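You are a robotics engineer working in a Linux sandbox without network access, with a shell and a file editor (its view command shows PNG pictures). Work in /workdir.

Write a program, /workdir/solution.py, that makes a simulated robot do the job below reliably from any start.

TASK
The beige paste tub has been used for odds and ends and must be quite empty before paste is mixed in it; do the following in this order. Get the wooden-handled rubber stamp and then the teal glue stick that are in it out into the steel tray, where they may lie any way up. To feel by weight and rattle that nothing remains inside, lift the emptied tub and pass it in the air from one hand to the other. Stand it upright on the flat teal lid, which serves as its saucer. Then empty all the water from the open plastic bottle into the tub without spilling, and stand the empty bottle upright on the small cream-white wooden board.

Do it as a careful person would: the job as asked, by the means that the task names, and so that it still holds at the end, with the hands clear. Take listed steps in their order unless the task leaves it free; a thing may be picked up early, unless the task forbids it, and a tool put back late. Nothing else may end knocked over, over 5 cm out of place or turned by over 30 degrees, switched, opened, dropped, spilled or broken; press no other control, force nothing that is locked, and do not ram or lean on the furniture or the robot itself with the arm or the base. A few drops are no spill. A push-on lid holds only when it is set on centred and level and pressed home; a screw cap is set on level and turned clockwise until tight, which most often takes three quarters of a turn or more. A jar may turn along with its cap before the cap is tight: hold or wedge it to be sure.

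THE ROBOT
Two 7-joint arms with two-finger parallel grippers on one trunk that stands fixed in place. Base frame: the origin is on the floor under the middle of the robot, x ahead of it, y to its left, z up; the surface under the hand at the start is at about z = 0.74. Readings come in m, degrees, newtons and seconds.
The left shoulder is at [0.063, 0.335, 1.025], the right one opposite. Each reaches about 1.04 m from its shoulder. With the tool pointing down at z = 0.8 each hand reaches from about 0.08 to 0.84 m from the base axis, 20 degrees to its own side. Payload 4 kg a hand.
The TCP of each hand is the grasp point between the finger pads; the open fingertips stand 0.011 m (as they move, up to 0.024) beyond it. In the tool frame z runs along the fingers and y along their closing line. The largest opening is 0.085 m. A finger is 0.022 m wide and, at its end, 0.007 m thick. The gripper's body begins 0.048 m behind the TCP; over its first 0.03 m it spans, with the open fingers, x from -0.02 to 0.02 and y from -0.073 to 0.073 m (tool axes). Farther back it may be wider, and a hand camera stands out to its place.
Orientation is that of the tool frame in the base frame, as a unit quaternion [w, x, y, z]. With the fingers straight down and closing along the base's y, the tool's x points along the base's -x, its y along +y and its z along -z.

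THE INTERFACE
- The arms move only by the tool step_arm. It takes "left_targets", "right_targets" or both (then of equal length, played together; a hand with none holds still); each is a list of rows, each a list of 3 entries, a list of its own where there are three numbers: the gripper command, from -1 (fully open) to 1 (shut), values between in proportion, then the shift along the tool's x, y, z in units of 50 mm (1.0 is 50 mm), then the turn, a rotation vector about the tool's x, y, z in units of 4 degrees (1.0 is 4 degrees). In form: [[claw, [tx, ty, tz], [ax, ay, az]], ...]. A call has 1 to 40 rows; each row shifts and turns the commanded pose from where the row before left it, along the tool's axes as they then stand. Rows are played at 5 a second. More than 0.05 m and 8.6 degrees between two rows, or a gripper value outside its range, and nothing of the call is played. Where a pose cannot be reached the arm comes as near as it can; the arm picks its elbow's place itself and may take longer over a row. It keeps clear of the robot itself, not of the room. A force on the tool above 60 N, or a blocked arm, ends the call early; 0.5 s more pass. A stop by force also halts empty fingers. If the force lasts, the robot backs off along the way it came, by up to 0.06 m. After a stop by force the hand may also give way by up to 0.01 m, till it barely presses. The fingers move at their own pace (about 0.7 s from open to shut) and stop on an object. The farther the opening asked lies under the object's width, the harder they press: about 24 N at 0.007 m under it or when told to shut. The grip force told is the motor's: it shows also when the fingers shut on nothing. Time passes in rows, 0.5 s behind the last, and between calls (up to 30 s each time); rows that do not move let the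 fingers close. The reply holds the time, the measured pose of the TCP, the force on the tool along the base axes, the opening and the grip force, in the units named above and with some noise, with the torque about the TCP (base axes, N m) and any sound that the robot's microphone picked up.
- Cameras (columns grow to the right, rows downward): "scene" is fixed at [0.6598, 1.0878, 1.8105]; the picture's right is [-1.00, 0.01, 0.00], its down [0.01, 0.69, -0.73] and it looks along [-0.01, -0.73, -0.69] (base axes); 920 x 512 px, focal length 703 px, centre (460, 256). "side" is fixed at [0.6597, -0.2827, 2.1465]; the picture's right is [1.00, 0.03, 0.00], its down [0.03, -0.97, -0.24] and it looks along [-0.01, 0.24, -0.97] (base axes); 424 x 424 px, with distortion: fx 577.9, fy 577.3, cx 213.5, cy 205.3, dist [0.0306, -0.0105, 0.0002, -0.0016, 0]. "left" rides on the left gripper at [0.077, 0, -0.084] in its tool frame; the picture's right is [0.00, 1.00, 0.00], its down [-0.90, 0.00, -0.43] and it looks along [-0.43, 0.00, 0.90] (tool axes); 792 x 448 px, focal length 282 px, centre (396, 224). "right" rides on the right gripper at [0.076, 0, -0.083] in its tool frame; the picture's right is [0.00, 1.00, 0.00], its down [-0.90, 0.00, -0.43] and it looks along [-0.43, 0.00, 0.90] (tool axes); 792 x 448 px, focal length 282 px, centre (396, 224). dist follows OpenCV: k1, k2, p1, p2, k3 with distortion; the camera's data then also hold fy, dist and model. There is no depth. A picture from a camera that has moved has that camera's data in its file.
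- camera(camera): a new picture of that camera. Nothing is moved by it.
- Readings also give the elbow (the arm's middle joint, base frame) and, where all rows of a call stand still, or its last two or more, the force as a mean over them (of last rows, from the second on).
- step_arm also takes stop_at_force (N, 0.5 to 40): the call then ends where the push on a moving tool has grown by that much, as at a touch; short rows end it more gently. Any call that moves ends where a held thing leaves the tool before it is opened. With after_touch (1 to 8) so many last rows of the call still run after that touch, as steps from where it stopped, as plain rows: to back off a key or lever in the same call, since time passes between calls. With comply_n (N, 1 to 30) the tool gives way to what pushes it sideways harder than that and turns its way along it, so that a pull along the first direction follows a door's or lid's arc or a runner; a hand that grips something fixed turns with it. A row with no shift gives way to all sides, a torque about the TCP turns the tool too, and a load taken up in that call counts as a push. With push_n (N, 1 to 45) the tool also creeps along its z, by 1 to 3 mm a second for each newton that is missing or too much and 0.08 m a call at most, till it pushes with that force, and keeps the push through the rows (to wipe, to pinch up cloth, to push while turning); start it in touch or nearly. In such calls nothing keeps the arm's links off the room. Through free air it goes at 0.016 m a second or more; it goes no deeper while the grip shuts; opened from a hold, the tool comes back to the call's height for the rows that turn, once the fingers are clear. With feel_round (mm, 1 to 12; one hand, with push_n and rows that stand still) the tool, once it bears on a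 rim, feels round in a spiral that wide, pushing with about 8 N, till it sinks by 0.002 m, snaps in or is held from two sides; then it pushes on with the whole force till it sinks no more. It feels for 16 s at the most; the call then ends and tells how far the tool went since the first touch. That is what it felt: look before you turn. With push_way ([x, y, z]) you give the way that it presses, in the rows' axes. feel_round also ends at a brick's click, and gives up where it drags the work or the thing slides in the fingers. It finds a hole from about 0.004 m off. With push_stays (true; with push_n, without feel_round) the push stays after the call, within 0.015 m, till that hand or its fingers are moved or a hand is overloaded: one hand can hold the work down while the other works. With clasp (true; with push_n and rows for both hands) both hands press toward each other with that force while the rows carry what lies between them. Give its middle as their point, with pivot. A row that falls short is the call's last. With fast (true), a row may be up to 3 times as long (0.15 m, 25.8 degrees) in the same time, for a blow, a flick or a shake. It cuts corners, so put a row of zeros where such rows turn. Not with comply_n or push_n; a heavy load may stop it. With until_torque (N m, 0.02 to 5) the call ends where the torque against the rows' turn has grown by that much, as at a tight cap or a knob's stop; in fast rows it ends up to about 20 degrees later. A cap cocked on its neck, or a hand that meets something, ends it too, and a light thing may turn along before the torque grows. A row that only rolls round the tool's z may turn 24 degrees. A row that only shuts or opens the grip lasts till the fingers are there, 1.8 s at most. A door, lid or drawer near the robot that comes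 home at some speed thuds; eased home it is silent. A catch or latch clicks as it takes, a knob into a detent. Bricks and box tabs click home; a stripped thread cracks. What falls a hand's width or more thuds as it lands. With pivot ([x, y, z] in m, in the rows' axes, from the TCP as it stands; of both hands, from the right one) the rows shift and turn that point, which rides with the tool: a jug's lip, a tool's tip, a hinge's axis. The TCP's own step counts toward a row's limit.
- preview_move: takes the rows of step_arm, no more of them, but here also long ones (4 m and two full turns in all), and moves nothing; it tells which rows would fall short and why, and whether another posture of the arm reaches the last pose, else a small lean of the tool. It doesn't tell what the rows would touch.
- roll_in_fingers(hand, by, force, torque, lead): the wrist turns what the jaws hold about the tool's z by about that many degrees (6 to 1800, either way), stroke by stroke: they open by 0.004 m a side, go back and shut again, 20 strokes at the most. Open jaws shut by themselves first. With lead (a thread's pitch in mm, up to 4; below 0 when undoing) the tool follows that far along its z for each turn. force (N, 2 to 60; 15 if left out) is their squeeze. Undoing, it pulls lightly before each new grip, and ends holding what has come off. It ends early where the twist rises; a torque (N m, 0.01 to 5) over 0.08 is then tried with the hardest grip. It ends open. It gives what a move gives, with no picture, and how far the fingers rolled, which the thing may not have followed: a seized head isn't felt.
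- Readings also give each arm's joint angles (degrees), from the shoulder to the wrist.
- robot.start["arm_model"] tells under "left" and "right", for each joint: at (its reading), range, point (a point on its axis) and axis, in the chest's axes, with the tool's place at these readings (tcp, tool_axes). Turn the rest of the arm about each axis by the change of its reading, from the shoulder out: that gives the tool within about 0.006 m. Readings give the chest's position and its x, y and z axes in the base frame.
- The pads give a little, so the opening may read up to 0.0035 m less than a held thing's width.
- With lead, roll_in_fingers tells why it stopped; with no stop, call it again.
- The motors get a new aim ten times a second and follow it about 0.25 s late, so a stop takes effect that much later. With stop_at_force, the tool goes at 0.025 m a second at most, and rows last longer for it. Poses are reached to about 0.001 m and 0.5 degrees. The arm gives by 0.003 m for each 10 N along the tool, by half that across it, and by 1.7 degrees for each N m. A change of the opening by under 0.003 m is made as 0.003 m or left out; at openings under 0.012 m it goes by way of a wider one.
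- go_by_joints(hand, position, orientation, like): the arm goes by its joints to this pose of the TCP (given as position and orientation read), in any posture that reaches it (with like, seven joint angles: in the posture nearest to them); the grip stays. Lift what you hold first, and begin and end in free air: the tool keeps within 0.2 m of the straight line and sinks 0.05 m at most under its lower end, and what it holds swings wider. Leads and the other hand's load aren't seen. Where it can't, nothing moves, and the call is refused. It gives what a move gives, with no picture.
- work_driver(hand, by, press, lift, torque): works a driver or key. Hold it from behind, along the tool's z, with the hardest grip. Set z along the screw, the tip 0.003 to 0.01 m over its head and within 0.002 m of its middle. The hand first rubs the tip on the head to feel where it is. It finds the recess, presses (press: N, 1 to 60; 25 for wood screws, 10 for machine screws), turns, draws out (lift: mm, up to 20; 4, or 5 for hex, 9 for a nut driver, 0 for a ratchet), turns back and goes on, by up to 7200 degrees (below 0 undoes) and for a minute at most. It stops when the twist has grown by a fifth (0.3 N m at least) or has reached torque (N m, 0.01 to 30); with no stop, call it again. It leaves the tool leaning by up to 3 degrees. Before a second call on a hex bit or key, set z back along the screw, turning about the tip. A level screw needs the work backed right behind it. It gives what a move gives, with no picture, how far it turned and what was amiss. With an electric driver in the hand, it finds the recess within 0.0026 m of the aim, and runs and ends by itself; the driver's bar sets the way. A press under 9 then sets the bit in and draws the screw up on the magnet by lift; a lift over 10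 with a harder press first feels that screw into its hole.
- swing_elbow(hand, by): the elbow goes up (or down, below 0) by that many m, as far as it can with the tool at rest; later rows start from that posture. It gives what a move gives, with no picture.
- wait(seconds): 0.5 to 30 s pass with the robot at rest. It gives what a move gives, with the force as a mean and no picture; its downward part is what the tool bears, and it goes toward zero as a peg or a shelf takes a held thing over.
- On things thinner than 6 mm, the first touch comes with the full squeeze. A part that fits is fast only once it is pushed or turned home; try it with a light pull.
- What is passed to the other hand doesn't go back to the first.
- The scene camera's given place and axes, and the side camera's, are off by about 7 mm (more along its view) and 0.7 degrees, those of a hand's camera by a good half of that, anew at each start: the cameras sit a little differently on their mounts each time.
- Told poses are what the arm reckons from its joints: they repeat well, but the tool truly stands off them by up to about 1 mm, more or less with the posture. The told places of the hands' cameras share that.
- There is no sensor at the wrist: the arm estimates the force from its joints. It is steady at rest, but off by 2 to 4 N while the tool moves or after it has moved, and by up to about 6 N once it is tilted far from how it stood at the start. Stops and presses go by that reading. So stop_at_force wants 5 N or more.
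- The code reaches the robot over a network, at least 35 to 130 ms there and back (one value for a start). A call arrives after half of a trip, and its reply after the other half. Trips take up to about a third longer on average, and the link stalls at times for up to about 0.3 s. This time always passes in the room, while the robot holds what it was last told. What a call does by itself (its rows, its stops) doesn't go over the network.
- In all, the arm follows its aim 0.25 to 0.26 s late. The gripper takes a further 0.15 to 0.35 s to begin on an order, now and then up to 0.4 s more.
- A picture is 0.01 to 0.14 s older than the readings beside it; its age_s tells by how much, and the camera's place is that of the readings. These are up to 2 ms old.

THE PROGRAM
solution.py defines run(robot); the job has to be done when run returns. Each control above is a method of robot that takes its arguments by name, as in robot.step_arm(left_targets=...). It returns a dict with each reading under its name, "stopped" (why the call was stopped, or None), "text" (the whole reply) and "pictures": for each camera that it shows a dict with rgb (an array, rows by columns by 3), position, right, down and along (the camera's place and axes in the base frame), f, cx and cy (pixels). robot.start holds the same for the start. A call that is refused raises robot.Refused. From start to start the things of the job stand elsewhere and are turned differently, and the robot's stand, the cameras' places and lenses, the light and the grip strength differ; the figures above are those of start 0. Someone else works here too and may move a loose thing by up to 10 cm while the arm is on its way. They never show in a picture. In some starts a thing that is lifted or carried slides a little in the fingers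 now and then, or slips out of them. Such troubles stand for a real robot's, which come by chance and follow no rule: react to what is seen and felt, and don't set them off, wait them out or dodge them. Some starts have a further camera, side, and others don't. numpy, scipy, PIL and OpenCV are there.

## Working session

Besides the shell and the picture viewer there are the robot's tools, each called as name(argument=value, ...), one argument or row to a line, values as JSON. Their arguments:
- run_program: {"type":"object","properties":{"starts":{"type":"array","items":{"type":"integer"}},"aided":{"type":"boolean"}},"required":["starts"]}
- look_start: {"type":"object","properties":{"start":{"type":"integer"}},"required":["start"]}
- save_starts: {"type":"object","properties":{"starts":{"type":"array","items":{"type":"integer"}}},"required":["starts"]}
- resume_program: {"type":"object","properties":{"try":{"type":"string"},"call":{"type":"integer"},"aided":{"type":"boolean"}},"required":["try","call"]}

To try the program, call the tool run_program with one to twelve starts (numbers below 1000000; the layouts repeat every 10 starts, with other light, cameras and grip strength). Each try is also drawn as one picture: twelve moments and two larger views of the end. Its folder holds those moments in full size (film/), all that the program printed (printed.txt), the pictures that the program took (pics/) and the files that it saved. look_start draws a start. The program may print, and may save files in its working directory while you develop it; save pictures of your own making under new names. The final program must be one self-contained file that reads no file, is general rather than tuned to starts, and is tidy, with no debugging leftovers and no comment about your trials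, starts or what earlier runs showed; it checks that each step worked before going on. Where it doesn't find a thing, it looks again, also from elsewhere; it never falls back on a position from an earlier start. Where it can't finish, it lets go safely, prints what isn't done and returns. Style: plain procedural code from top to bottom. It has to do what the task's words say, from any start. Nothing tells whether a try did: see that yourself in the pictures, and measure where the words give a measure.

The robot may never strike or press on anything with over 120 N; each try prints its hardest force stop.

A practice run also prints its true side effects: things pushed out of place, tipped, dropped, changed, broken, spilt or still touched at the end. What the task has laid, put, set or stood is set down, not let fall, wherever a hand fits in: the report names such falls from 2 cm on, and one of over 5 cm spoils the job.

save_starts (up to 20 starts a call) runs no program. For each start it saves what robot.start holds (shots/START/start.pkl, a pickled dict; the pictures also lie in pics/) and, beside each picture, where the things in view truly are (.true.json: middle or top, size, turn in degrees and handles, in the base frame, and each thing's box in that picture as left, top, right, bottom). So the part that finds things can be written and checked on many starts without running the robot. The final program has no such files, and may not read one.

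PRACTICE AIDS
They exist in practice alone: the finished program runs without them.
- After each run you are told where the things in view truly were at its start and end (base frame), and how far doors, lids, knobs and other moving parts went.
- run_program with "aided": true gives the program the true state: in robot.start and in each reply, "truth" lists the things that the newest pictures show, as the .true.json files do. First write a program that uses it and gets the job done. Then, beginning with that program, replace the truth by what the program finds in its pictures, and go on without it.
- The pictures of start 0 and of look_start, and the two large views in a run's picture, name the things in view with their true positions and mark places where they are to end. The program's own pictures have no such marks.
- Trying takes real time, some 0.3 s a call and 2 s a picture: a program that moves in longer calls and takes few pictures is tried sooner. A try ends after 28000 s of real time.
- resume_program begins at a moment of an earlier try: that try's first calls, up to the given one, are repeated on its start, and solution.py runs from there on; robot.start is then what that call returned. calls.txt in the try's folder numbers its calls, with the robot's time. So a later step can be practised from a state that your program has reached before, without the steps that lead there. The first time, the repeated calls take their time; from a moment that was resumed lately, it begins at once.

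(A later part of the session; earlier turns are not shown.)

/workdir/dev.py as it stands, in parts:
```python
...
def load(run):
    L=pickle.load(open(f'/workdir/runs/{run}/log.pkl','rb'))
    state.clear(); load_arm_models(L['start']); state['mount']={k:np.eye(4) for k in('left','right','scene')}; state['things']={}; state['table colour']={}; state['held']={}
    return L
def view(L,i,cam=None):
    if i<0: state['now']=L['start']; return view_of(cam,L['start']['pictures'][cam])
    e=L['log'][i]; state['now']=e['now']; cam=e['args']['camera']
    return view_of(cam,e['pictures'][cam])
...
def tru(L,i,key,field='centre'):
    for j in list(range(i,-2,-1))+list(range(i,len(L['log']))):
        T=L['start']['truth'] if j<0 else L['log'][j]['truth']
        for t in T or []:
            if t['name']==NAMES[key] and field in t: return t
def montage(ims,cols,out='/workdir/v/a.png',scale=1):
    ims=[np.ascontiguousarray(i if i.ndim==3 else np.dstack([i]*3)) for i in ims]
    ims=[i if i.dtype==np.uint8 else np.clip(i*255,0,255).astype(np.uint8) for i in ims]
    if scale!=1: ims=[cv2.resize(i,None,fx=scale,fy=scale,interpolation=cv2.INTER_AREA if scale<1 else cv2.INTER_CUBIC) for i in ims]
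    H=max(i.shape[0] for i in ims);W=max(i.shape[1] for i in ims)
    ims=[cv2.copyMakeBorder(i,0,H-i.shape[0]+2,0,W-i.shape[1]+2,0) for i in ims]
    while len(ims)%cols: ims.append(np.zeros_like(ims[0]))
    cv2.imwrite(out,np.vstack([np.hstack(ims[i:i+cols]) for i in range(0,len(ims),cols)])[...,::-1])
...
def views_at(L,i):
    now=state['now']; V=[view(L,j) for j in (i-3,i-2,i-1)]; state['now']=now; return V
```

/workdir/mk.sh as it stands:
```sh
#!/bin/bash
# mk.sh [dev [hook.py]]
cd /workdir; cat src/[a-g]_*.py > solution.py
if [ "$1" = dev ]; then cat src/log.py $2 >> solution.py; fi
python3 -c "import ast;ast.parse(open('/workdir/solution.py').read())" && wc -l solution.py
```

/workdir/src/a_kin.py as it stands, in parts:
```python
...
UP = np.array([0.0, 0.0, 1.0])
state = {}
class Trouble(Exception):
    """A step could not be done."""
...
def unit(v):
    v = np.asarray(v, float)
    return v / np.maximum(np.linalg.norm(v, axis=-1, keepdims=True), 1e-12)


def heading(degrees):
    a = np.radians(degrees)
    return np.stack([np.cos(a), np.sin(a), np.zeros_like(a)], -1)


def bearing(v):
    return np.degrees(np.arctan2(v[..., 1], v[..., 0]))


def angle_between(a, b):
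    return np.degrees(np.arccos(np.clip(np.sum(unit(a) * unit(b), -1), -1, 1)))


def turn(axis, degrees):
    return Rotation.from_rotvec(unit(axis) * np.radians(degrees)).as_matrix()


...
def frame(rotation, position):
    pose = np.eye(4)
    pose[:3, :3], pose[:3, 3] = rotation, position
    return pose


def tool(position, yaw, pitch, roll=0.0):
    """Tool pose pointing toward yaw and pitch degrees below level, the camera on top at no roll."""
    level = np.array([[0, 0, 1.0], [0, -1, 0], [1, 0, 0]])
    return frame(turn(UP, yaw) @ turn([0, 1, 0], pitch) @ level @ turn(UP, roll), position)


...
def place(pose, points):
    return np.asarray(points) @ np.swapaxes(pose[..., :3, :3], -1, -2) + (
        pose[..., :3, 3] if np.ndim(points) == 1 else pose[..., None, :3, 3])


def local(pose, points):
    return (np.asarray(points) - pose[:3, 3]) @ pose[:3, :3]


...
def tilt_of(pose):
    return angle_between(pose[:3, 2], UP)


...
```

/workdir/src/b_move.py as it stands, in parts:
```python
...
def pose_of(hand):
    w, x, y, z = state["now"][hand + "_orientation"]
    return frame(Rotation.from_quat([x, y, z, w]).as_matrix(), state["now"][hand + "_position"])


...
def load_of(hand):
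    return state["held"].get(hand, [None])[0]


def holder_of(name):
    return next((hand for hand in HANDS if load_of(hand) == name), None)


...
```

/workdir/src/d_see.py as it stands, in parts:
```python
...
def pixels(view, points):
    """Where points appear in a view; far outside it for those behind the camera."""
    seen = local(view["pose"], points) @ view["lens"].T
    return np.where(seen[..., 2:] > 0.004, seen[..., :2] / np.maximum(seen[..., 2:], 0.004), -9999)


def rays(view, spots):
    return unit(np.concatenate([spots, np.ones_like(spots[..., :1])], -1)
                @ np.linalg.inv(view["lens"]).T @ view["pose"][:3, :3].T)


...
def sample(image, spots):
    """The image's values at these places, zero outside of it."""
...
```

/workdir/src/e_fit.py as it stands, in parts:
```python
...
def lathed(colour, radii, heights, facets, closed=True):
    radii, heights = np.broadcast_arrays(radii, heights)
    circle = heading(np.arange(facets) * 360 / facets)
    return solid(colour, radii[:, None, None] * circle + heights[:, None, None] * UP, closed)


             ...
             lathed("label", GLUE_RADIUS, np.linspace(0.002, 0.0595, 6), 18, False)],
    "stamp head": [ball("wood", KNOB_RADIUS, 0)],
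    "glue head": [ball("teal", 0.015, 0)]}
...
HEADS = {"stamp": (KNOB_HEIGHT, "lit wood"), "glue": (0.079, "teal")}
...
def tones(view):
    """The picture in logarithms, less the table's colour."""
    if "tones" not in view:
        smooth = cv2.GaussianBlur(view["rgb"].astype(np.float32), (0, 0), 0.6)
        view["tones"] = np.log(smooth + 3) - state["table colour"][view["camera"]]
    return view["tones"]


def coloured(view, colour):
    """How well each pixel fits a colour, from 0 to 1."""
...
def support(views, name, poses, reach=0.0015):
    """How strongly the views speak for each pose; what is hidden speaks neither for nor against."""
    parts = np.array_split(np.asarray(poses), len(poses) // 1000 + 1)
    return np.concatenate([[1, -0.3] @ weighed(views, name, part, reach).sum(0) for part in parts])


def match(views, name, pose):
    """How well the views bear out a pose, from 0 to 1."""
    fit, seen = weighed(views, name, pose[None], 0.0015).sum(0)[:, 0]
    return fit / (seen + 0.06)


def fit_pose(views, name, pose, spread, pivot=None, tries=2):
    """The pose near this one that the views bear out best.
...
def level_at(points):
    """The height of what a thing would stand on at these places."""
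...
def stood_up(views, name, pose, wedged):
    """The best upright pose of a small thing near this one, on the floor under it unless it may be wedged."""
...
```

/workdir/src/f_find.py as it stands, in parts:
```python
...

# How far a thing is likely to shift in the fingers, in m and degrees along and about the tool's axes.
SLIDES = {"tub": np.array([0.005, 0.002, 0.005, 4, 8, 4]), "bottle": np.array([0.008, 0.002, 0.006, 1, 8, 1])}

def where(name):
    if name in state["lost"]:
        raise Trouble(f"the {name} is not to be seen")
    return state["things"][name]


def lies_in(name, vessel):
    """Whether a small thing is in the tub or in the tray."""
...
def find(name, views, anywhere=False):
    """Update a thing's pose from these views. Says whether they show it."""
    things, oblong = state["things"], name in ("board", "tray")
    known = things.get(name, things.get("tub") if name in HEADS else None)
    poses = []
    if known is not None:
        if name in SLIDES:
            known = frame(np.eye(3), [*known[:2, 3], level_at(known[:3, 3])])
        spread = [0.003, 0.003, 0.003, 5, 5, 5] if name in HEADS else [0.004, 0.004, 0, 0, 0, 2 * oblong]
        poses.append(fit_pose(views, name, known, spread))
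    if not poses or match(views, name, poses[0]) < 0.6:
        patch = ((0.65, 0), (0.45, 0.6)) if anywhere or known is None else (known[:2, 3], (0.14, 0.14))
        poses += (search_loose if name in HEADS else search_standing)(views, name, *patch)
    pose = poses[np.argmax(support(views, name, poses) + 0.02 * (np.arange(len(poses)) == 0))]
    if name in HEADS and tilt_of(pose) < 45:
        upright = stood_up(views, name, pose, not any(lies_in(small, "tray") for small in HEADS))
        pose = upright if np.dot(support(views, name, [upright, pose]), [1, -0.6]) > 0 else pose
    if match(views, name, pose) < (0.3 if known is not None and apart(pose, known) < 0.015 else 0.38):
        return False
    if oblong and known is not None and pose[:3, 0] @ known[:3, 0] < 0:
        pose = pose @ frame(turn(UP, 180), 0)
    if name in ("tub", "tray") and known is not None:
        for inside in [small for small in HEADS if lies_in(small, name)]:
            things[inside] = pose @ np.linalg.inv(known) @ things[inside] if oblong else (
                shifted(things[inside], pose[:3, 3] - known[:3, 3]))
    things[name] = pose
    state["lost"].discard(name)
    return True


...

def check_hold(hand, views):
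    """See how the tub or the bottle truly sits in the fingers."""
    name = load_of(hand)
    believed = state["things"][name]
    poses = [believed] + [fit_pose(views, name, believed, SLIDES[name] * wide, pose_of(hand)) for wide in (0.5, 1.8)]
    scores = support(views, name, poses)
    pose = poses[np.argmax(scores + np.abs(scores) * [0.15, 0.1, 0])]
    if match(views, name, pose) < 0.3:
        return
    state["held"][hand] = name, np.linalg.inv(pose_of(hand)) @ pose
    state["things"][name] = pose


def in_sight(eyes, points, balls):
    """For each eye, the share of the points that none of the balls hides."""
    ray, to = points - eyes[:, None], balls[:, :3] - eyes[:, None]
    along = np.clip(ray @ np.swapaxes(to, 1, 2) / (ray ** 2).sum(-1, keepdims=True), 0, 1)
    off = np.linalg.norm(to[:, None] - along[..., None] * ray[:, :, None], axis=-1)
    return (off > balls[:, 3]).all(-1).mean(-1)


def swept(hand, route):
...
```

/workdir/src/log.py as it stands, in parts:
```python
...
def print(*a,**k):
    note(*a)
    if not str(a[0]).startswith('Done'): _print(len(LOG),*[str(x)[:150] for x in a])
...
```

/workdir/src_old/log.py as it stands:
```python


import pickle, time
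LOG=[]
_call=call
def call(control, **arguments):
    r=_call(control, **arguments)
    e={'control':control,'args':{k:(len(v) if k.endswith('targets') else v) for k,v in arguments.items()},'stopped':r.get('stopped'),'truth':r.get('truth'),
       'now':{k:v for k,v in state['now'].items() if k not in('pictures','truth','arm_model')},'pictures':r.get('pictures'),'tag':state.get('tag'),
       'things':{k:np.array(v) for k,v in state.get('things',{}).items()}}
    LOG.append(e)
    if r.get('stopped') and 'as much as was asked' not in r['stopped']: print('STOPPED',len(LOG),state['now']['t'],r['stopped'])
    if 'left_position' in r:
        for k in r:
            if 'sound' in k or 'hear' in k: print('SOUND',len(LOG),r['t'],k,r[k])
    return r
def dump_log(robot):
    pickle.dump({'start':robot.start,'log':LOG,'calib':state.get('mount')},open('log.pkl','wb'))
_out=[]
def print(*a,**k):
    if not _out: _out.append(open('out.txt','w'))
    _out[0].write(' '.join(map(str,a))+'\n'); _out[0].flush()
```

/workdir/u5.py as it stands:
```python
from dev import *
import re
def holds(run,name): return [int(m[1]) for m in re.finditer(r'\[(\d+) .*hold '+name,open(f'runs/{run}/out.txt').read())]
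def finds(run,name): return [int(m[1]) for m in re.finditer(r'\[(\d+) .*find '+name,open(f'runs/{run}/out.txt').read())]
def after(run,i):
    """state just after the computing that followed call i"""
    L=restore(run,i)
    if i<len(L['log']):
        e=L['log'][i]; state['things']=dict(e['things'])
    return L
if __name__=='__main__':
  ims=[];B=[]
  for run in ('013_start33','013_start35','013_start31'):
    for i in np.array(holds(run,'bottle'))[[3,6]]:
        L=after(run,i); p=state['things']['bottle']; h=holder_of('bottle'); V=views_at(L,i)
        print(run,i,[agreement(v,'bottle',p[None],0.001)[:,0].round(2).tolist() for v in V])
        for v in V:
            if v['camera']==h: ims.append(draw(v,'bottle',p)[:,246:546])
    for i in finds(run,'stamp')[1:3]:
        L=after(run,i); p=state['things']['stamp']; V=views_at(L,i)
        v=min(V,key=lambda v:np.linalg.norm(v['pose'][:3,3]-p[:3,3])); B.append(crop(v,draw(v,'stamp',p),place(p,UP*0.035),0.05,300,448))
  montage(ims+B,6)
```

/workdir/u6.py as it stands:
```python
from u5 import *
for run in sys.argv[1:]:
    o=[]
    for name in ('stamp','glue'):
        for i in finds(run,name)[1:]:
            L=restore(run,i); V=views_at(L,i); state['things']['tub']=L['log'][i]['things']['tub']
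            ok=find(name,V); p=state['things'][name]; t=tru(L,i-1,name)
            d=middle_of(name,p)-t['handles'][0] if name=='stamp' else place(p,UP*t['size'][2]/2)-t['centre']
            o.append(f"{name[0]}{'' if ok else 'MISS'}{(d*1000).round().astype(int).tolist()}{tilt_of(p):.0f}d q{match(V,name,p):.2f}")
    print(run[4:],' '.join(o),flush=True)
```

```bash
cd /workdir && python3 - <<'E'
p='src/e_fit.py'; s=open(p).read()
s=s.replace('''    "stamp head":''','''    "bottle head": [lathed("yellow", 0.0157, [0.197, 0.2017], 24, False)],
    "stamp head":''')
open(p,'w').write(s)
p='src/f_find.py'; s=open(p).read()
a=s.index('def check_hold'); b=s.index('def in_sight')
s=s[:a]+'''def check_hold(hand, views):
    """See how the tub or the bottle truly sits in the fingers."""
    name, pivot = load_of(hand), pose_of(hand)
    pose, spreads = state["things"][name], np.outer([0.5, 1.8], [0.005, 0.002, 0.005, 4, 8, 4])
    if name == "bottle":
        own = [view for view in views if view["camera"] == hand]
        poses = pivot @ BOTTLE_SLIDES
        slid = poses[np.argmax(support(own, "bottle head", poses, 0.002))]
        if match(own, "bottle head", fit_pose(own, "bottle head", slid, [0.002] * 3 + [0] * 3)) > 0.5:
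            pose, spreads = slid, [[0.0015, 0.0015, 0.0015, 1, 2.5, 1]]
            pivot = frame(pivot[:3, :3], place(pose, 0.2 * UP))
    poses = [pose] + [fit_pose(views, name, pose, spread, pivot) for spread in spreads]
    scores = support(views, name, poses)
    pose = poses[np.argmax(scores + np.abs(scores) * [0.15, 0.1, 0][:len(poses)])]
    if match(views, name, pose) < 0.25:
        raise Trouble(f"the {name} is not to be seen in the {hand} hand")
    state["held"][hand] = name, np.linalg.inv(pose_of(hand)) @ pose
    state["things"][name] = pose


'''+s[b:]
a=s.index('# How far a thing is likely'); b=s.index('def where')
s=s[:a]+'''VESSELS = ("tub", "bottle")

# The bottle's poses in the tool frame, were it to slide or to swing between the pads.
BOTTLE_SLIDES = np.linalg.inv([tool(height * UP, 0, pitch) for height in np.arange(0.08, 0.165, 0.0015)
                               for pitch in range(-25, 60)])


'''+s[b:]
s=s.replace("name in SLIDES","name in VESSELS")
a=s.index('    poses = []\n    if known is not None'); b=s.index('    if match(views, name, pose) < (0.3')
s=s[:a]+'''    wedged = not any(lies_in(small, "tray") for small in HEADS)

    def best(poses):
        if name not in HEADS:
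            return poses[np.argmax(support(views, name, poses) + 0.02 * (np.arange(len(poses)) == 0))]
        upright = [stood_up(views, name, pose, wedged) for pose in poses if tilt_of(pose) < 45]
        return (poses + upright)[np.argmax(support(views, name, poses + upright) * ([0.6] * len(poses) + [1] * len(upright)))]

    poses = []
    if known is not None:
        if name in VESSELS:
            known = frame(np.eye(3), [*known[:2, 3], level_at(known[:3, 3])])
        spread = [0.003, 0.003, 0.003, 5, 5, 5] if name in HEADS else [0.004, 0.004, 0, 0, 0, 2 * oblong]
        poses.append(fit_pose(views, name, known, spread))
        pose = best(poses)
    if not poses or match(views, name, pose) < 0.6:
        patch = ((0.65, 0), (0.45, 0.6)) if anywhere or known is None else (known[:2, 3], (0.14, 0.14))
        pose = best(poses + (search_loose if name in HEADS else search_standing)(views, name, *patch))
'''+s[b:]
open(p,'w').write(s)
p='src/g_job.py'; s=open(p).read()
s=s.replace("name in SLIDES","name in VESSELS")
open(p,'w').write(s)
E
cat > u8.py <<'E'
from u5 import *
import time
name='bottle'; t0=time.time(); n=0
for run in sys.argv[1:]:
    o=[]
    for i in holds(run,name):
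        L=after(run,i); V=views_at(L,i); h=holder_of(name); T=pose_of(h); t=tru(L,i-1,name)
        own=[v for v in V if v['camera']==h]; poses=T@BOTTLE_SLIDES; sc=support(own,'bottle head',poses,0.002); slid=poses[np.argmax(sc)]
        q=match(own, "bottle head", fit_pose(own, "bottle head", slid, [0.002] * 3 + [0] * 3))
        try: check_hold(h,V)
        except Trouble: o.append('T')
        p=state['things'][name]; n+=1
        e=np.linalg.norm(place(p,UP*t['size'][2]/2)-t['centre'])*1000
        o.append(f"{e:.0f}mm {tilt_of(slid)-t['tilt']:+.0f}/{tilt_of(p)-t['tilt']:+.0f}d r{q:.2f} q{match(V,name,p):.2f}|".replace('0.','.'))
    print(run[9:],' '.join(o),flush=True)
print(n,(time.time()-t0)/n)
E
(python3 u8.py 013_start3{1,2,3,5,6,7,8} > o0.txt & python3 u6.py 013_start31 013_start33 > o1.txt; wait; cat o0.txt o1.txt) | cut -c1-330
```

```text
31 5mm +2/+1d r.86 q.53| 4mm +1/+0d r.73 q.46| 7mm +3/+1d r.85 q.50| 12mm +4/+3d r.91 q.50| 9mm +8/+3d r.71 q.38| 11mm +8/+10d r.91 q.29| 11mm +9/+10d r.85 q.32| 11mm +8/+9d r.87 q.32|
32 5mm +2/+0d r.90 q.51| 3mm +1/+1d r.91 q.44| 5mm +2/+1d r.91 q.45| 3mm +3/+1d r.86 q.46| 2mm +6/+2d r.89 q.52| 2mm +7/+0d r.85 q.62| 6mm +9/+5d r.86 q.39| 14mm +6/+7d r.89 q.52|
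33 3mm +2/+0d r.82 q.48| 1mm +1/-0d r.64 q.49| 2mm +2/+0d r.75 q.47| 2mm +4/+2d r.91 q.38| 1mm +2/-1d r.68 q.36| 5mm +9/+4d r.88 q.36| 6mm +9/+5d r.89 q.33| 7mm +9/+6d r.89 q.31|
35 2mm -0/+0d r.75 q.66| 3mm +1/+0d r.81 q.63| 2mm +2/+1d r.81 q.53| 8mm +6/+4d r.91 q.41| 8mm +11/+8d r.89 q.38| 9mm +9/+5d r.84 q.32| 9mm +13/+8d r.83 q.33| 2mm +4/+0d r.80 q.61|
36 7mm +4/+1d r.90 q.48| 6mm +2/+1d r.82 q.43| 6mm +3/+1d r.81 q.39| 6mm +6/+3d r.83 q.42| 16mm +13/+15d r.85 q.43| 18mm +5/+9d r.86 q.28| 7mm +8/+3d r.85 q.31| 15mm +9/+11d r.88 q.32|
37 16mm +9/+12d r.84 q.43| 10mm +4/+4d r.81 q.38| 2mm +2/+1d r.85 q.60| 3mm +3/+1d r.89 q.52| 6mm +5/+2d r.89 q.47| 13mm +14/+13d r.82 q.32| 15mm +16/+16d r.82 q.35| 14mm +15/+15d r.80 q.38|
38 2mm +0/+0d r.78 q.58| 3mm -0/+1d r.71 q.49| 6mm +3/+3d r.76 q.55| 5mm +4/+3d r.85 q.57| 7mm +11/+10d r.85 q.59| 2mm -0/-2d r.88 q.61| 2mm +4/+0d r.90 q.50| 4mm +4/+1d r.88 q.47|
56 0.45942514283316477
start31 s[-1, -1, 1]0d q0.48 s[0, 0, 1]0d q0.49 g[0, -2, -1]0d q0.71 g[2, -2, 0]0d q0.63
start33 s[0, 0, 0]0d q0.60 s[0, -1, 1]0d q0.48 g[0, -1, -1]0d q0.68 g[1, -2, 0]0d q0.68
```

```bash
cd /workdir && cat > u9.py <<'E'
from u5 import *
ims=[]
def blob(v,T):
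    m=cv2.morphologyEx((coloured(v,'yellow')>0.5).astype(np.uint8),cv2.MORPH_OPEN,np.ones((7,7)))
    n,lab,st,_=cv2.connectedComponentsWithStats(m); k=1+np.argmax(st[1:,4])
    P=np.argwhere(lab==k)[:,::-1].astype(float); r=rays(v,P); side=np.arcsin(r@T[:3,1])
    e=np.array([unit(r[side<side.min()+0.015].mean(0)),unit(r[side>side.max()-0.015].mean(0))])
    return v['pose'][:3,3]+unit(e.sum(0))*0.0157/np.sin(np.ptp(side)/2),lab==k,m
for run in sys.argv[1:]:
    o=[]
    for j,i in enumerate(holds(run,'bottle')):
        L=after(run,i); V=views_at(L,i); h=holder_of('bottle'); T=pose_of(h); t=tru(L,i-1,'bottle'); p0=state['things']['bottle']
        own=[v for v in V if v['camera']==h]; poses=T@BOTTLE_SLIDES; sc=support(own,'bottle head',poses,0.002); slid=poses[np.argmax(sc)]
        f=fit_pose(own, "bottle head", slid, [0.004] * 3 + [0] * 3)
        ref=local(T,np.array(t['centre'])+p0[:3,2]*0.0928)
        b,mask,m=blob(own[0],T)
        if j in(0,3,4,6): o.append(f"{((local(T,place(f,UP*0.1993))-ref)*1000).round().astype(int).tolist()}{((local(T,b)-ref)*1000).round().astype(int).tolist()} |".replace(' ',''))
        else: o.append(f"{((local(T,b))*1000).round().astype(int).tolist()} |".replace(' ',''))
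        if j in (0,2,3,4,6): im=own[0]['rgb'].copy(); im[(m>0)]=(0,0,255); im[mask&(cv2.erode(mask.astype(np.uint8),np.ones((5,5)))>0)]=(255,0,255); ims.append(im[:200,240:560])
    print(run[9:],' '.join(o),flush=True)
montage(ims,5,scale=0.7)
E
python3 u9.py 013_start3{1,2,3,5,6,7,8} | cut -c1-300
```

```text
31 [-4,0,5][-4,0,4]| [75,7,2]| [78,1,-22]| [-4,1,8][-3,1,4]| [-4,-1,10][-6,-6,29]| [76,0,-21]| [-4,0,7][-3,0,5]| [76,1,-22]|
32 [-3,1,5][-3,1,1]| [77,1,-23]| [77,0,-25]| [-2,1,8][-3,1,7]| [0,0,4][0,0,2]| [77,0,-24]| [-4,-1,4][-2,-1,1]| [77,0,-24]|
33 [-3,0,5][-2,0,3]| [79,0,-21]| [80,0,-20]| [-2,0,6][-1,0,3]| [-1,-1,2][-2,-6,22]| [78,0,-20]| [-3,0,6][-2,0,4]| [78,-1,-20]|
35 [1,1,4][-1,0,4]| [76,3,-10]| [77,-5,-1]| [-3,-1,12][-3,2,18]| [-4,-2,13][-3,-3,7]| [78,1,-25]| [-3,1,10][-1,1,2]| [78,1,-24]|
36 [-4,1,3][-4,1,1]| [76,0,-19]| [73,-5,6]| [-2,2,12][-5,4,19]| [-5,-3,6][-2,-2,-2]| [76,0,-23]| [-5,1,7][-4,1,2]| [76,0,-23]|
37 [-7,-3,11][-3,-2,2]| [76,-2,-22]| [78,-2,-23]| [0,-1,4][0,-1,0]| [0,0,6][1,0,1]| [75,-1,-23]| [-6,-1,13][-3,0,4]| [75,-1,-23]|
38 [0,0,3][-1,1,4]| [79,1,-26]| [79,1,-26]| [-2,1,3][-1,1,1]| [-3,-3,13][-1,0,0]| [78,0,-26]| [0,0,5][-1,0,3]| [78,0,-26]|
```

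View /workdir/v/a.png

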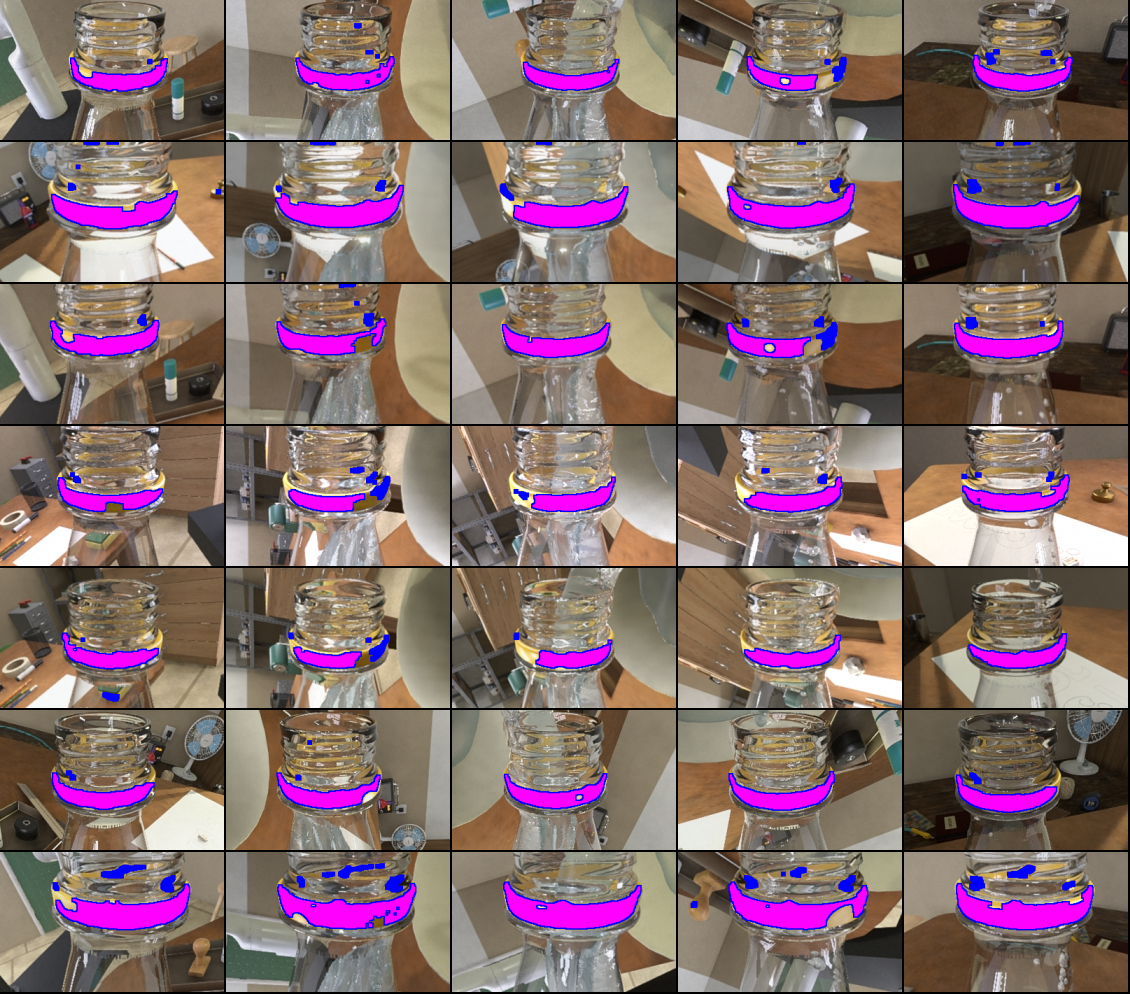

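```bash
cd /workdir && cat > u10.py <<'E'
from u5 import *
import pickle
D=[]
for run in sys.argv[1:]:
    for j,i in enumerate(holds(run,'bottle')):
        L=after(run,i); V=views_at(L,i); h=holder_of('bottle'); t=tru(L,i-1,'bottle')
        D.append(dict(run=run,j=j,i=i,V=V,h=h,truth=t,state={k:(dict(v) if isinstance(v,dict) else v) for k,v in state.items()}))
        for v in V: v.pop('free0',None)
pickle.dump(D,open('holds.pkl','wb'))
E
python3 u10.py 013_start3{1,2,3,5,6,7,8}; ls -la holds.pkl; cat > u11.py <<'E'
from dev import *
D=pickle.load(open('holds.pkl','rb')); im=np.zeros((500,1000,3),np.uint8)+40; ims=[]
for d in D:
    state.update(d['state']); p=state['things']['bottle']; v=[v for v in d['V'] if v['camera']==d['h']][0]
    b=bearing(local(p,v['pose'][:3,3])); P=place(p,0.0157*heading(b+np.arange(-65,66,3.))+0.1993*UP); px=pixels(v,P)
    t=sample(tones(v),px); c=sample(v['rgb'],px)
    for tt,cc in zip(t,c):
        cv2.circle(im,(int(300+(tt[0]-tt[1])*400),int(120-(tt[2]-tt[1])*150)),2,[int(x) for x in cc],-1)
        cv2.circle(im,(int(750+(tt[1])*120),int(120-(tt[2]-tt[1])*150)),2,[int(x) for x in cc],-1)
cv2.rectangle(im,(140,129),(280,499),(255,0,255)); cv2.rectangle(im,(714,129),(999,499),(255,0,255)); cv2.line(im,(300,0),(300,499),(99,99,99));cv2.line(im,(0,120),(999,120),(99,99,99))
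montage([im],1)
E
python3 u11.py
```

```text
-rw-r--r-- 1 agent agent 727787773 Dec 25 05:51 holds.pkl
```

View /workdir/v/a.png

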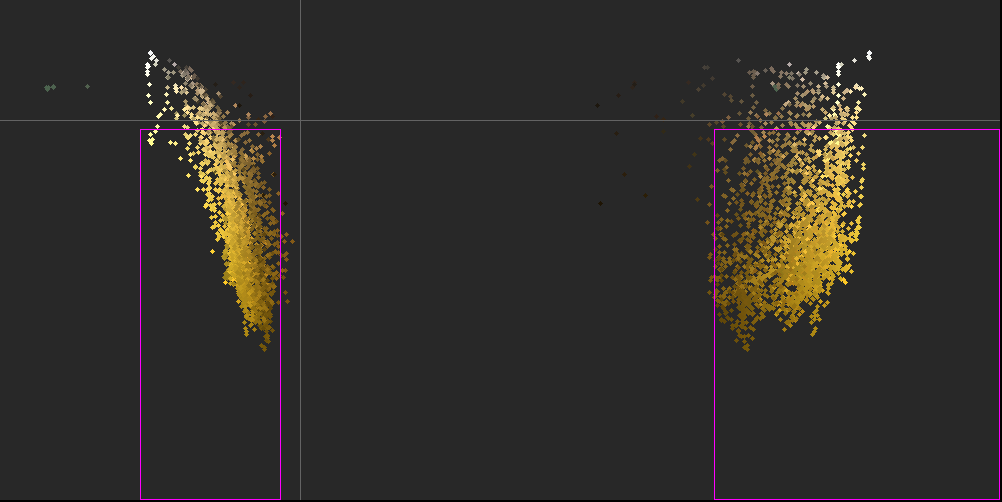

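```bash
cd /workdir && python3 - <<'E'
p='src/f_find.py'; s=open(p).read()
a=s.index('def check_hold'); b=s.index('    if match(views, name, pose) < 0.25')
s=s[:a]+'''def check_hold(hand, views):
    """See how the tub or the bottle truly sits in the fingers. Only a clearly better fit is believed."""
    name, pivot = load_of(hand), pose_of(hand)
    pose, spread = state["things"][name], SLIDES[name]
    if name == "bottle":
        poses = pivot @ BOTTLE_GRIPS
        far = fit_pose(views, name, poses[np.argmax(support(views, name, poses, 0.002))], spread, pivot)
    else:
        far = fit_pose(views, name, pose, 3.5 * spread, pivot)
    poses = [pose, fit_pose(views, name, pose, spread, pivot), far]
    scores = support(views, name, poses)
    pose = poses[np.argmax(scores + np.abs(scores) * [0.25, 0.15, 0])]
'''+s[b:]
a=s.index('VESSELS = '); b=s.index('def where')
s=s[:a]+'''# For the tub and the bottle: the play in the fingers, in m and degrees along and about the tool's axes.
SLIDES = {"tub": np.array([0.0025, 0.001, 0.0025, 2, 4, 2]), "bottle": np.array([0.002, 0.0015, 0.002, 1, 2, 1])}

# The bottle's poses in the tool frame, were it to slide or to swing far between the pads.
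BOTTLE_GRIPS = np.linalg.inv([tool(height * UP, 0, pitch) for height in np.arange(0.08, 0.165, 0.0015)
                              for pitch in np.arange(-25, 60, 1.5)])


'''+s[b:]
s=s.replace("name in VESSELS","name in SLIDES")
open(p,'w').write(s)
p='src/g_job.py'; s=open(p).read()
s=s.replace("name in VESSELS","name in SLIDES")
open(p,'w').write(s)
p='src/e_fit.py'; s=open(p).read()
s=s.replace('''    "bottle head": [lathed("yellow", 0.0157, [0.197, 0.2017], 24, False)],
''','')
open(p,'w').write(s)
E
cat > u12.py <<'E'
from dev import *
import time
exec(sys.argv[1])
D=pickle.load(open('holds.pkl','rb')); rng=np.random.default_rng(1); o=[]; E=[]; t0=time.time()
for d in D:
    state.update(d['state']); state['things']=dict(state['things']); state['held']=dict(state['held']); h=d['h']; V=d['V']; T=pose_of(h); p0=state['things']['bottle']; t=d['truth']
    for big in (0,1):
        ch=frame(turn([0,1,0],big*rng.uniform(-25,25)),big*rng.uniform(-1,1,3)*[0.02,0,0.008])
        state['things']['bottle']=T@ch@np.linalg.inv(T)@p0
        try: check_hold(h,V)
        except Trouble: o.append('T')
        p=state['things']['bottle']
        e=np.linalg.norm(place(p,UP*t['size'][2]/2)-t['centre'])*1000; a=angle_between(p[:3,2],p0[:3,2]) if d['j']<5 else abs(tilt_of(p)-t['tilt']); E.append((e,a))
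        if e>6 or a>4: o.append(f"{d['run'][-2:]}.{d['j']}{'*'*big}:{e:.0f}mm/{a:.0f}d")
    d['V']=None
print(sys.argv[1][:60],np.mean(E,0),(time.time()-t0)/len(E),' '.join(o))
E
python3 u12.py "pass"; python3 u12.py "OUTLINES['bottle'].append(OUTLINES['bottle'][1])"
```

```text
pass [1.9971 0.6123] 0.6557431668043137 35.4*:5mm/7d 38.4*:6mm/9d 38.7*:7mm/3d
OUTLINES['bottle'].append(OUTLINES['bottle'][1]) [2.064  0.7248] 1.0411349769149507 35.3*:10mm/13d 35.4*:8mm/11d 38.4*:6mm/9d 38.7*:7mm/3d
```

```bash
cd /workdir && rm holds.pkl; ./mk.sh dev
```

```text
1581 solution.py
```

run_program(
  starts=[100,101,102,103,104,105,106,107,108,109],
)

```text
start 100: the program did not end by itself; ended at 12 s after 8 calls; force stops 0; side effects: none; picture: runs/014_start100/film.png
truly, at the start (base frame, m): rubber stamp middle [0.623, -0.063, 0.791], turned -142.0 degrees; steel tray top [0.466, 0.218, 0.744], turned -166.0 degrees; glue stick middle [0.583, -0.095, 0.808], turned -139.0 degrees; paste tub middle [0.611, -0.071, 0.778], turned -140.0 degrees; tub lid middle [0.424, -0.108, 0.746], turned -142.0 degrees; water bottle middle [0.66, -0.219, 0.846], turned -131.0 degrees; primed board middle [0.958, 0.234, 0.744], turned -169.0 degrees; steel tray middle [0.466, 0.218, 0.753], turned -166.0 degrees; pot sharpener middle [0.532, 0.232, 0.76], turned -135.0 degrees; ruler middle [0.611, 0.28, 0.764], turned -112.0 degrees; paper ball middle [0.509, -0.367, 0.757]; sponge middle [0.41, -0.452, 0.756]
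truly, at the end (base frame, m): rubber stamp middle [0.623, -0.063, 0.791], turned -142.0 degrees; steel tray top [0.466, 0.218, 0.744], turned -166.0 degrees; glue stick middle [0.583, -0.095, 0.808], turned -139.0 degrees; paste tub middle [0.611, -0.071, 0.778], turned -140.0 degrees; tub lid middle [0.424, -0.108, 0.746], turned -142.0 degrees; water bottle middle [0.66, -0.219, 0.846], turned -131.0 degrees; primed board middle [0.958, 0.234, 0.744], turned -169.0 degrees; pot sharpener middle [0.532, 0.232, 0.76], turned -135.0 degrees; steel tray middle [0.466, 0.218, 0.753], turned -166.0 degrees; ruler middle [0.611, 0.28, 0.764], turned -112.0 degrees; paper ball middle [0.509, -0.367, 0.757]; sponge middle [0.41, -0.452, 0.756]; lid middle [0.735, -0.353, 0.746], turned -135.0 degrees

start 101: the program ran to its end; ended at 437 s after 171 calls; force stops 0; side effects: none; picture: runs/014_start101/film.png
truly, at the start (base frame, m): rubber stamp middle [0.623, -0.063, 0.791], turned -142.0 degrees; steel tray top [0.466, 0.218, 0.744], turned -166.0 degrees; glue stick middle [0.583, -0.095, 0.808], turned -139.0 degrees; paste tub middle [0.611, -0.071, 0.778], turned -140.0 degrees; tub lid middle [0.448, -0.133, 0.746], turned -5.0 degrees; water bottle middle [0.528, -0.288, 0.846], turned 46.0 degrees; primed board middle [0.88, 0.132, 0.744], turned 28.0 degrees; steel tray middle [0.466, 0.218, 0.753], turned -166.0 degrees; pot sharpener middle [0.532, 0.231, 0.76], turned -135.0 degrees; ruler middle [0.611, 0.28, 0.764], turned -112.0 degrees; paper ball middle [0.509, -0.367, 0.757]
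truly, at the end (base frame, m): rubber stamp middle [0.406, 0.2, 0.783], turned -85.0 degrees; steel tray top [0.466, 0.218, 0.744], turned -166.0 degrees; glue stick middle [0.46, 0.239, 0.792], turned -35.0 degrees; paste tub middle [0.449, -0.134, 0.791], turned 3.0 degrees; tub lid middle [0.448, -0.133, 0.746], turned -5.0 degrees; water bottle middle [0.881, 0.131, 0.855], turned 10.0 degrees; primed board middle [0.88, 0.132, 0.744], turned 28.0 degrees; sponge middle [0.41, -0.453, 0.756]; paper ball middle [0.383, -0.551, 0.755]; paper ball middle [0.509, -0.367, 0.757]; practice sheet middle [0.593, -0.494, 0.74], its own corners [[0.615, -0.368, 0.74], [0.467, -0.516, 0.74], [0.571, -0.621, 0.74], [0.72, -0.472, 0.74]], 100% lying open; pot sharpener middle [0.532, 0.231, 0.76], turned -135.0 degrees; steel tray middle [0.466, 0.218, 0.753], turned -166.0 degrees; sharpener crank middle [0.443, -0.759, 0.801], turned to 0.0 degrees (shut 0.0, open 360.0); ruler middle [0.611, 0.28, 0.764], turned -112.0 degrees
truly, parts that move: sharpener crank turns from 0 (shut) to 360 (open) degrees: 0 at the start, 0 to 0 on the way, 0 at the end; shavings drawer slides from 0 (shut) to 46 (open) mm: 0 at the start, 0 to 0 on the way, 0 at the end

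start 102: the program ran to its end; ended at 636 s after 223 calls; force stops 0; side effects: water bottle tipped; water bottle was dropped, not set down; picture: runs/014_start102/film.png
truly, at the start (base frame, m): rubber stamp middle [0.694, -0.063, 0.791], turned -142.0 degrees; steel tray top [0.536, 0.218, 0.744], turned -166.0 degrees; glue stick middle [0.654, -0.095, 0.808], turned -139.0 degrees; paste tub middle [0.682, -0.071, 0.778], turned -140.0 degrees; tub lid middle [0.501, -0.102, 0.746], turned 33.0 degrees; water bottle middle [0.677, -0.263, 0.846], turned 96.0 degrees; primed board middle [0.952, 0.233, 0.744], turned -142.0 degrees; steel tray middle [0.536, 0.218, 0.753], turned -166.0 degrees; pot sharpener middle [0.603, 0.232, 0.76], turned -135.0 degrees; ruler middle [0.681, 0.28, 0.764], turned -112.0 degrees
truly, at the end (base frame, m): rubber stamp middle [0.477, 0.199, 0.783], turned -99.0 degrees; steel tray top [0.536, 0.218, 0.744], turned -166.0 degrees; glue stick middle [0.529, 0.236, 0.792], turned -110.0 degrees; paste tub middle [0.5, -0.102, 0.791], turned -71.0 degrees; tub lid middle [0.501, -0.102, 0.746], turned 33.0 degrees; water bottle middle [0.15, 0.672, 0.031], turned -14.0 degrees; primed board middle [0.952, 0.233, 0.744], turned -142.0 degrees; sponge middle [0.481, -0.452, 0.756]; paper ball middle [0.579, -0.367, 0.757]
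142 STOPPED stopped in row 22 (left hand): the held thing left the tool; the commanded pose is now the measured one
142 Trying again, as the bottle has slipped out of the left hand.
144 STOPPED stopped in row 5 (left hand): the held thing left the tool; the commanded pose is now the measured one
161 STOPPED stopped in row 10 (left hand): the held thing left the tool; the commanded pose is now the measured one
161 Trying again, as the bottle has slipped out of the left hand.
168 STOPPED stopped in row 3 (left hand): the held thing left the tool; the commanded pose is now the measured one
168 Trying again, as the left hand was stopped: stopped in row 3 (left hand): the held thing left the tool; the commanded pose is now the measured one.
187 Trying again, as the bottle is not to be seen.
205 Trying again, as the bottle is not to be seen.
223 Trying again, as the bottle is not to be seen.
223 Not done: stand the bottle on the board

start 103: the program ran to its end; ended at 401 s after 165 calls; force stops 0; side effects: none; picture: runs/014_start103/film.png
truly, at the start (base frame, m): rubber stamp middle [0.623, -0.063, 0.791], turned -142.0 degrees; steel tray top [0.466, 0.218, 0.744], turned -166.0 degrees; glue stick middle [0.583, -0.095, 0.808], turned -139.0 degrees; paste tub middle [0.611, -0.071, 0.778], turned -140.0 degrees; tub lid middle [0.475, -0.147, 0.746], turned 146.0 degrees; water bottle middle [0.619, -0.253, 0.846], turned -138.0 degrees; primed board middle [0.873, 0.148, 0.744], turned -50.0 degrees; pot sharpener middle [0.532, 0.232, 0.76], turned -135.0 degrees; steel tray middle [0.466, 0.218, 0.753], turned -166.0 degrees; ruler middle [0.611, 0.28, 0.764], turned -112.0 degrees
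truly, at the end (base frame, m): rubber stamp middle [0.395, 0.2, 0.783], turned -98.0 degrees; steel tray top [0.466, 0.218, 0.744], turned -166.0 degrees; glue stick middle [0.463, 0.222, 0.792], turned -110.0 degrees; paste tub middle [0.475, -0.147, 0.791], turned -71.0 degrees; tub lid middle [0.475, -0.147, 0.746], turned 146.0 degrees; water bottle middle [0.872, 0.148, 0.855], turned -69.0 degrees; primed board middle [0.873, 0.148, 0.744], turned -50.0 degrees; sponge middle [0.41, -0.452, 0.756]; paper ball middle [0.383, -0.551, 0.755]; paper ball middle [0.509, -0.367, 0.757]; practice sheet middle [0.593, -0.494, 0.74], its own corners [[0.615, -0.368, 0.74], [0.467, -0.516, 0.74], [0.571, -0.621, 0.74], [0.72, -0.472, 0.74]], 100% lying open; pot sharpener middle [0.532, 0.232, 0.76], turned -135.0 degrees; sharpener crank middle [0.443, -0.759, 0.801], turned to 0.0 degrees (shut 0.0, open 360.0); steel tray middle [0.466, 0.218, 0.753], turned -166.0 degrees; ruler middle [0.611, 0.28, 0.764], turned -112.0 degrees; shavings drawer middle [0.485, -0.71, 0.763], slid to 0.0 (shut 0.0, open 0.046)
truly, parts that move: sharpener crank turns from 0 (shut) to 360 (open) degrees: 0 at the start, 0 to 0 on the way, 0 at the end; shavings drawer slides from 0 (shut) to 46 (open) mm: 0 at the start, 0 to 0 on the way, 0 at the end

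start 104: the program ran to its end; ended at 438 s after 168 calls; force stops 0; side effects: none; picture: runs/014_start104/film.png
truly, at the start (base frame, m): rubber stamp middle [0.659, -0.098, 0.791], turned -142.0 degrees; steel tray top [0.501, 0.183, 0.744], turned -166.0 degrees; glue stick middle [0.619, -0.13, 0.808], turned -139.0 degrees; paste tub middle [0.647, -0.106, 0.778], turned -140.0 degrees; tub lid middle [0.523, -0.201, 0.746], turned 93.0 degrees; water bottle middle [0.874, -0.365, 0.846], turned 101.0 degrees; primed board middle [0.919, 0.12, 0.744], turned 92.0 degrees; paper ball middle [0.544, -0.402, 0.757]; sponge middle [0.446, -0.488, 0.756]
truly, at the end (base frame, m): rubber stamp middle [0.454, 0.167, 0.783], turned -99.0 degrees; steel tray top [0.501, 0.183, 0.744], turned -166.0 degrees; glue stick middle [0.506, 0.206, 0.792], turned -34.0 degrees; paste tub middle [0.521, -0.202, 0.791], turned -25.0 degrees; tub lid middle [0.523, -0.202, 0.746], turned 93.0 degrees; water bottle middle [0.916, 0.119, 0.855], turned 112.0 degrees; primed board middle [0.919, 0.12, 0.744], turned 92.0 degrees; sponge middle [0.446, -0.488, 0.756]; paper ball middle [0.418, -0.587, 0.755]; paper ball middle [0.544, -0.402, 0.757]
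truly, parts that move: clip jaw turns from 0 (shut) to 40 (open) degrees: -0 at the start, -0 to -0 on the way, -0 at the end

start 105: the program ran to its end; ended at 401 s after 162 calls; force stops 0; side effects: none; picture: runs/014_start105/film.png
truly, at the start (base frame, m): rubber stamp middle [0.623, -0.063, 0.791], turned -142.0 degrees; steel tray top [0.466, 0.218, 0.744], turned -166.0 degrees; glue stick middle [0.583, -0.095, 0.808], turned -139.0 degrees; paste tub middle [0.611, -0.071, 0.778], turned -140.0 degrees; tub lid middle [0.325, -0.006, 0.746], turned 76.0 degrees; water bottle middle [0.585, -0.233, 0.846], turned -95.0 degrees; primed board middle [0.905, 0.136, 0.744], turned -33.0 degrees; steel tray middle [0.466, 0.218, 0.753], turned -166.0 degrees; pot sharpener middle [0.532, 0.232, 0.76], turned -135.0 degrees; ruler middle [0.611, 0.28, 0.764], turned -112.0 degrees; paper ball middle [0.509, -0.367, 0.757]
truly, at the end (base frame, m): rubber stamp middle [0.424, 0.205, 0.783], turned -102.0 degrees; steel tray top [0.466, 0.218, 0.744], turned -166.0 degrees; glue stick middle [0.479, 0.242, 0.792], turned -110.0 degrees; paste tub middle [0.327, -0.005, 0.791], turned -102.0 degrees; tub lid middle [0.325, -0.006, 0.746], turned 76.0 degrees; water bottle middle [0.904, 0.136, 0.855], turned -113.0 degrees; primed board middle [0.905, 0.136, 0.744], turned -33.0 degrees; sponge middle [0.41, -0.452, 0.756]; paper ball middle [0.383, -0.551, 0.755]; paper ball middle [0.509, -0.367, 0.757]; practice sheet middle [0.593, -0.494, 0.74], its own corners [[0.615, -0.368, 0.74], [0.467, -0.516, 0.74], [0.571, -0.621, 0.74], [0.72, -0.472, 0.74]], 100% lying open; pot sharpener middle [0.532, 0.232, 0.76], turned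 -135.0 degrees; steel tray middle [0.466, 0.218, 0.753], turned -166.0 degrees; ruler middle [0.611, 0.28, 0.764], turned -112.0 degrees; sharpener crank middle [0.443, -0.759, 0.801], turned to 0.0 degrees (shut 0.0, open 360.0)
truly, parts that move: sharpener crank turns from 0 (shut) to 360 (open) degrees: 0 at the start, 0 to 0 on the way, 0 at the end; shavings drawer slides from 0 (shut) to 46 (open) mm: 0 at the start, 0 to 0 on the way, 0 at the end

start 106: the program ran to its end; ended at 434 s after 165 calls; force stops 0; side effects: none; picture: runs/014_start106/film.png
truly, at the start (base frame, m): rubber stamp middle [0.623, -0.134, 0.791], turned -142.0 degrees; steel tray top [0.466, 0.147, 0.744], turned -166.0 degrees; glue stick middle [0.583, -0.166, 0.808], turned -139.0 degrees; paste tub middle [0.611, -0.142, 0.778], turned -140.0 degrees; tub lid middle [0.367, -0.124, 0.746], turned 31.0 degrees; water bottle middle [0.628, -0.351, 0.846], turned 36.0 degrees; primed board middle [0.904, 0.069, 0.744], turned 64.0 degrees; pot sharpener middle [0.532, 0.161, 0.76], turned -135.0 degrees; steel tray middle [0.466, 0.147, 0.753], turned -166.0 degrees; ruler middle [0.611, 0.209, 0.764], turned -112.0 degrees
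truly, at the end (base frame, m): rubber stamp middle [0.408, 0.131, 0.783], turned -84.0 degrees; steel tray top [0.466, 0.147, 0.744], turned -166.0 degrees; glue stick middle [0.461, 0.165, 0.792], turned -94.0 degrees; paste tub middle [0.368, -0.124, 0.791], turned -114.0 degrees; tub lid middle [0.367, -0.124, 0.746], turned 31.0 degrees; water bottle middle [0.905, 0.07, 0.855], turned 64.0 degrees; primed board middle [0.904, 0.069, 0.744], turned 64.0 degrees; sponge middle [0.41, -0.523, 0.756]; paper ball middle [0.509, -0.438, 0.757]; paper ball middle [0.383, -0.622, 0.755]; practice sheet middle [0.593, -0.565, 0.74], its own corners [[0.615, -0.438, 0.74], [0.467, -0.587, 0.74], [0.571, -0.692, 0.74], [0.72, -0.543, 0.74]], 100% lying open

start 107: the program ran to its end; ended at 406 s after 162 calls; force stops 0; side effects: none; picture: runs/014_start107/film.png
truly, at the start (base frame, m): rubber stamp middle [0.694, -0.063, 0.791], turned -142.0 degrees; steel tray top [0.536, 0.218, 0.744], turned -166.0 degrees; glue stick middle [0.654, -0.095, 0.808], turned -139.0 degrees; paste tub middle [0.682, -0.071, 0.778], turned -140.0 degrees; tub lid middle [0.402, -0.011, 0.746], turned 27.0 degrees; water bottle middle [0.769, -0.273, 0.846], turned 76.0 degrees; primed board middle [0.962, 0.236, 0.744], turned -152.0 degrees; steel tray middle [0.536, 0.218, 0.753], turned -166.0 degrees; pot sharpener middle [0.603, 0.232, 0.76], turned -135.0 degrees; paper ball middle [0.579, -0.367, 0.757]
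truly, at the end (base frame, m): rubber stamp middle [0.485, 0.204, 0.783], turned -99.0 degrees; steel tray top [0.536, 0.218, 0.744], turned -166.0 degrees; glue stick middle [0.541, 0.239, 0.792], turned -109.0 degrees; paste tub middle [0.402, -0.013, 0.791], turned -87.0 degrees; tub lid middle [0.402, -0.011, 0.746], turned 27.0 degrees; water bottle middle [0.961, 0.237, 0.854], turned 141.0 degrees; primed board middle [0.962, 0.236, 0.744], turned -152.0 degrees; sponge middle [0.481, -0.452, 0.756]; paper ball middle [0.453, -0.551, 0.755]; paper ball middle [0.579, -0.367, 0.757]

start 108: the program ran to its end; ended at 439 s after 164 calls; force stops 0; side effects: none; picture: runs/014_start108/film.png
truly, at the start (base frame, m): rubber stamp middle [0.659, -0.098, 0.791], turned -142.0 degrees; steel tray top [0.501, 0.183, 0.744], turned -166.0 degrees; glue stick middle [0.619, -0.13, 0.808], turned -139.0 degrees; paste tub middle [0.647, -0.106, 0.778], turned -140.0 degrees; tub lid middle [0.491, -0.171, 0.746], turned 80.0 degrees; water bottle middle [0.722, -0.306, 0.846], turned -38.0 degrees; primed board middle [0.808, 0.098, 0.744], turned 54.0 degrees; steel tray middle [0.501, 0.183, 0.753], turned -166.0 degrees; pot sharpener middle [0.568, 0.196, 0.76], turned -135.0 degrees; ruler middle [0.646, 0.244, 0.764], turned -112.0 degrees
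truly, at the end (base frame, m): rubber stamp middle [0.45, 0.167, 0.783], turned -99.0 degrees; steel tray top [0.501, 0.183, 0.744], turned -166.0 degrees; glue stick middle [0.505, 0.207, 0.792], turned -34.0 degrees; paste tub middle [0.491, -0.17, 0.791], turned -42.0 degrees; tub lid middle [0.491, -0.171, 0.746], turned 80.0 degrees; water bottle middle [0.808, 0.097, 0.855], turned -2.0 degrees; primed board middle [0.808, 0.098, 0.744], turned 54.0 degrees; sponge middle [0.446, -0.488, 0.756]; paper ball middle [0.418, -0.587, 0.755]; paper ball middle [0.544, -0.402, 0.757]

start 109: the program ran to its end; ended at 399 s after 164 calls; force stops 0; side effects: none; picture: runs/014_start109/film.png
truly, at the start (base frame, m): rubber stamp middle [0.694, -0.063, 0.791], turned -142.0 degrees; steel tray top [0.536, 0.218, 0.744], turned -166.0 degrees; glue stick middle [0.654, -0.095, 0.808], turned -139.0 degrees; paste tub middle [0.682, -0.071, 0.778], turned -140.0 degrees; tub lid middle [0.379, 0.007, 0.746], turned -20.0 degrees; water bottle middle [0.709, -0.26, 0.846], turned 22.0 degrees; primed board middle [0.989, 0.265, 0.744], turned -130.0 degrees
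truly, at the end (base frame, m): rubber stamp middle [0.466, 0.199, 0.783], turned -99.0 degrees; steel tray top [0.536, 0.218, 0.744], turned -166.0 degrees; glue stick middle [0.533, 0.216, 0.792], turned -110.0 degrees; paste tub middle [0.378, 0.006, 0.791], turned -115.0 degrees; tub lid middle [0.379, 0.007, 0.746], turned -20.0 degrees; water bottle middle [0.976, 0.263, 0.854], turned 95.0 degrees; primed board middle [0.989, 0.265, 0.744], turned -130.0 degrees; sponge middle [0.481, -0.452, 0.756]; paper ball middle [0.453, -0.551, 0.755]; paper ball middle [0.579, -0.367, 0.757]
```

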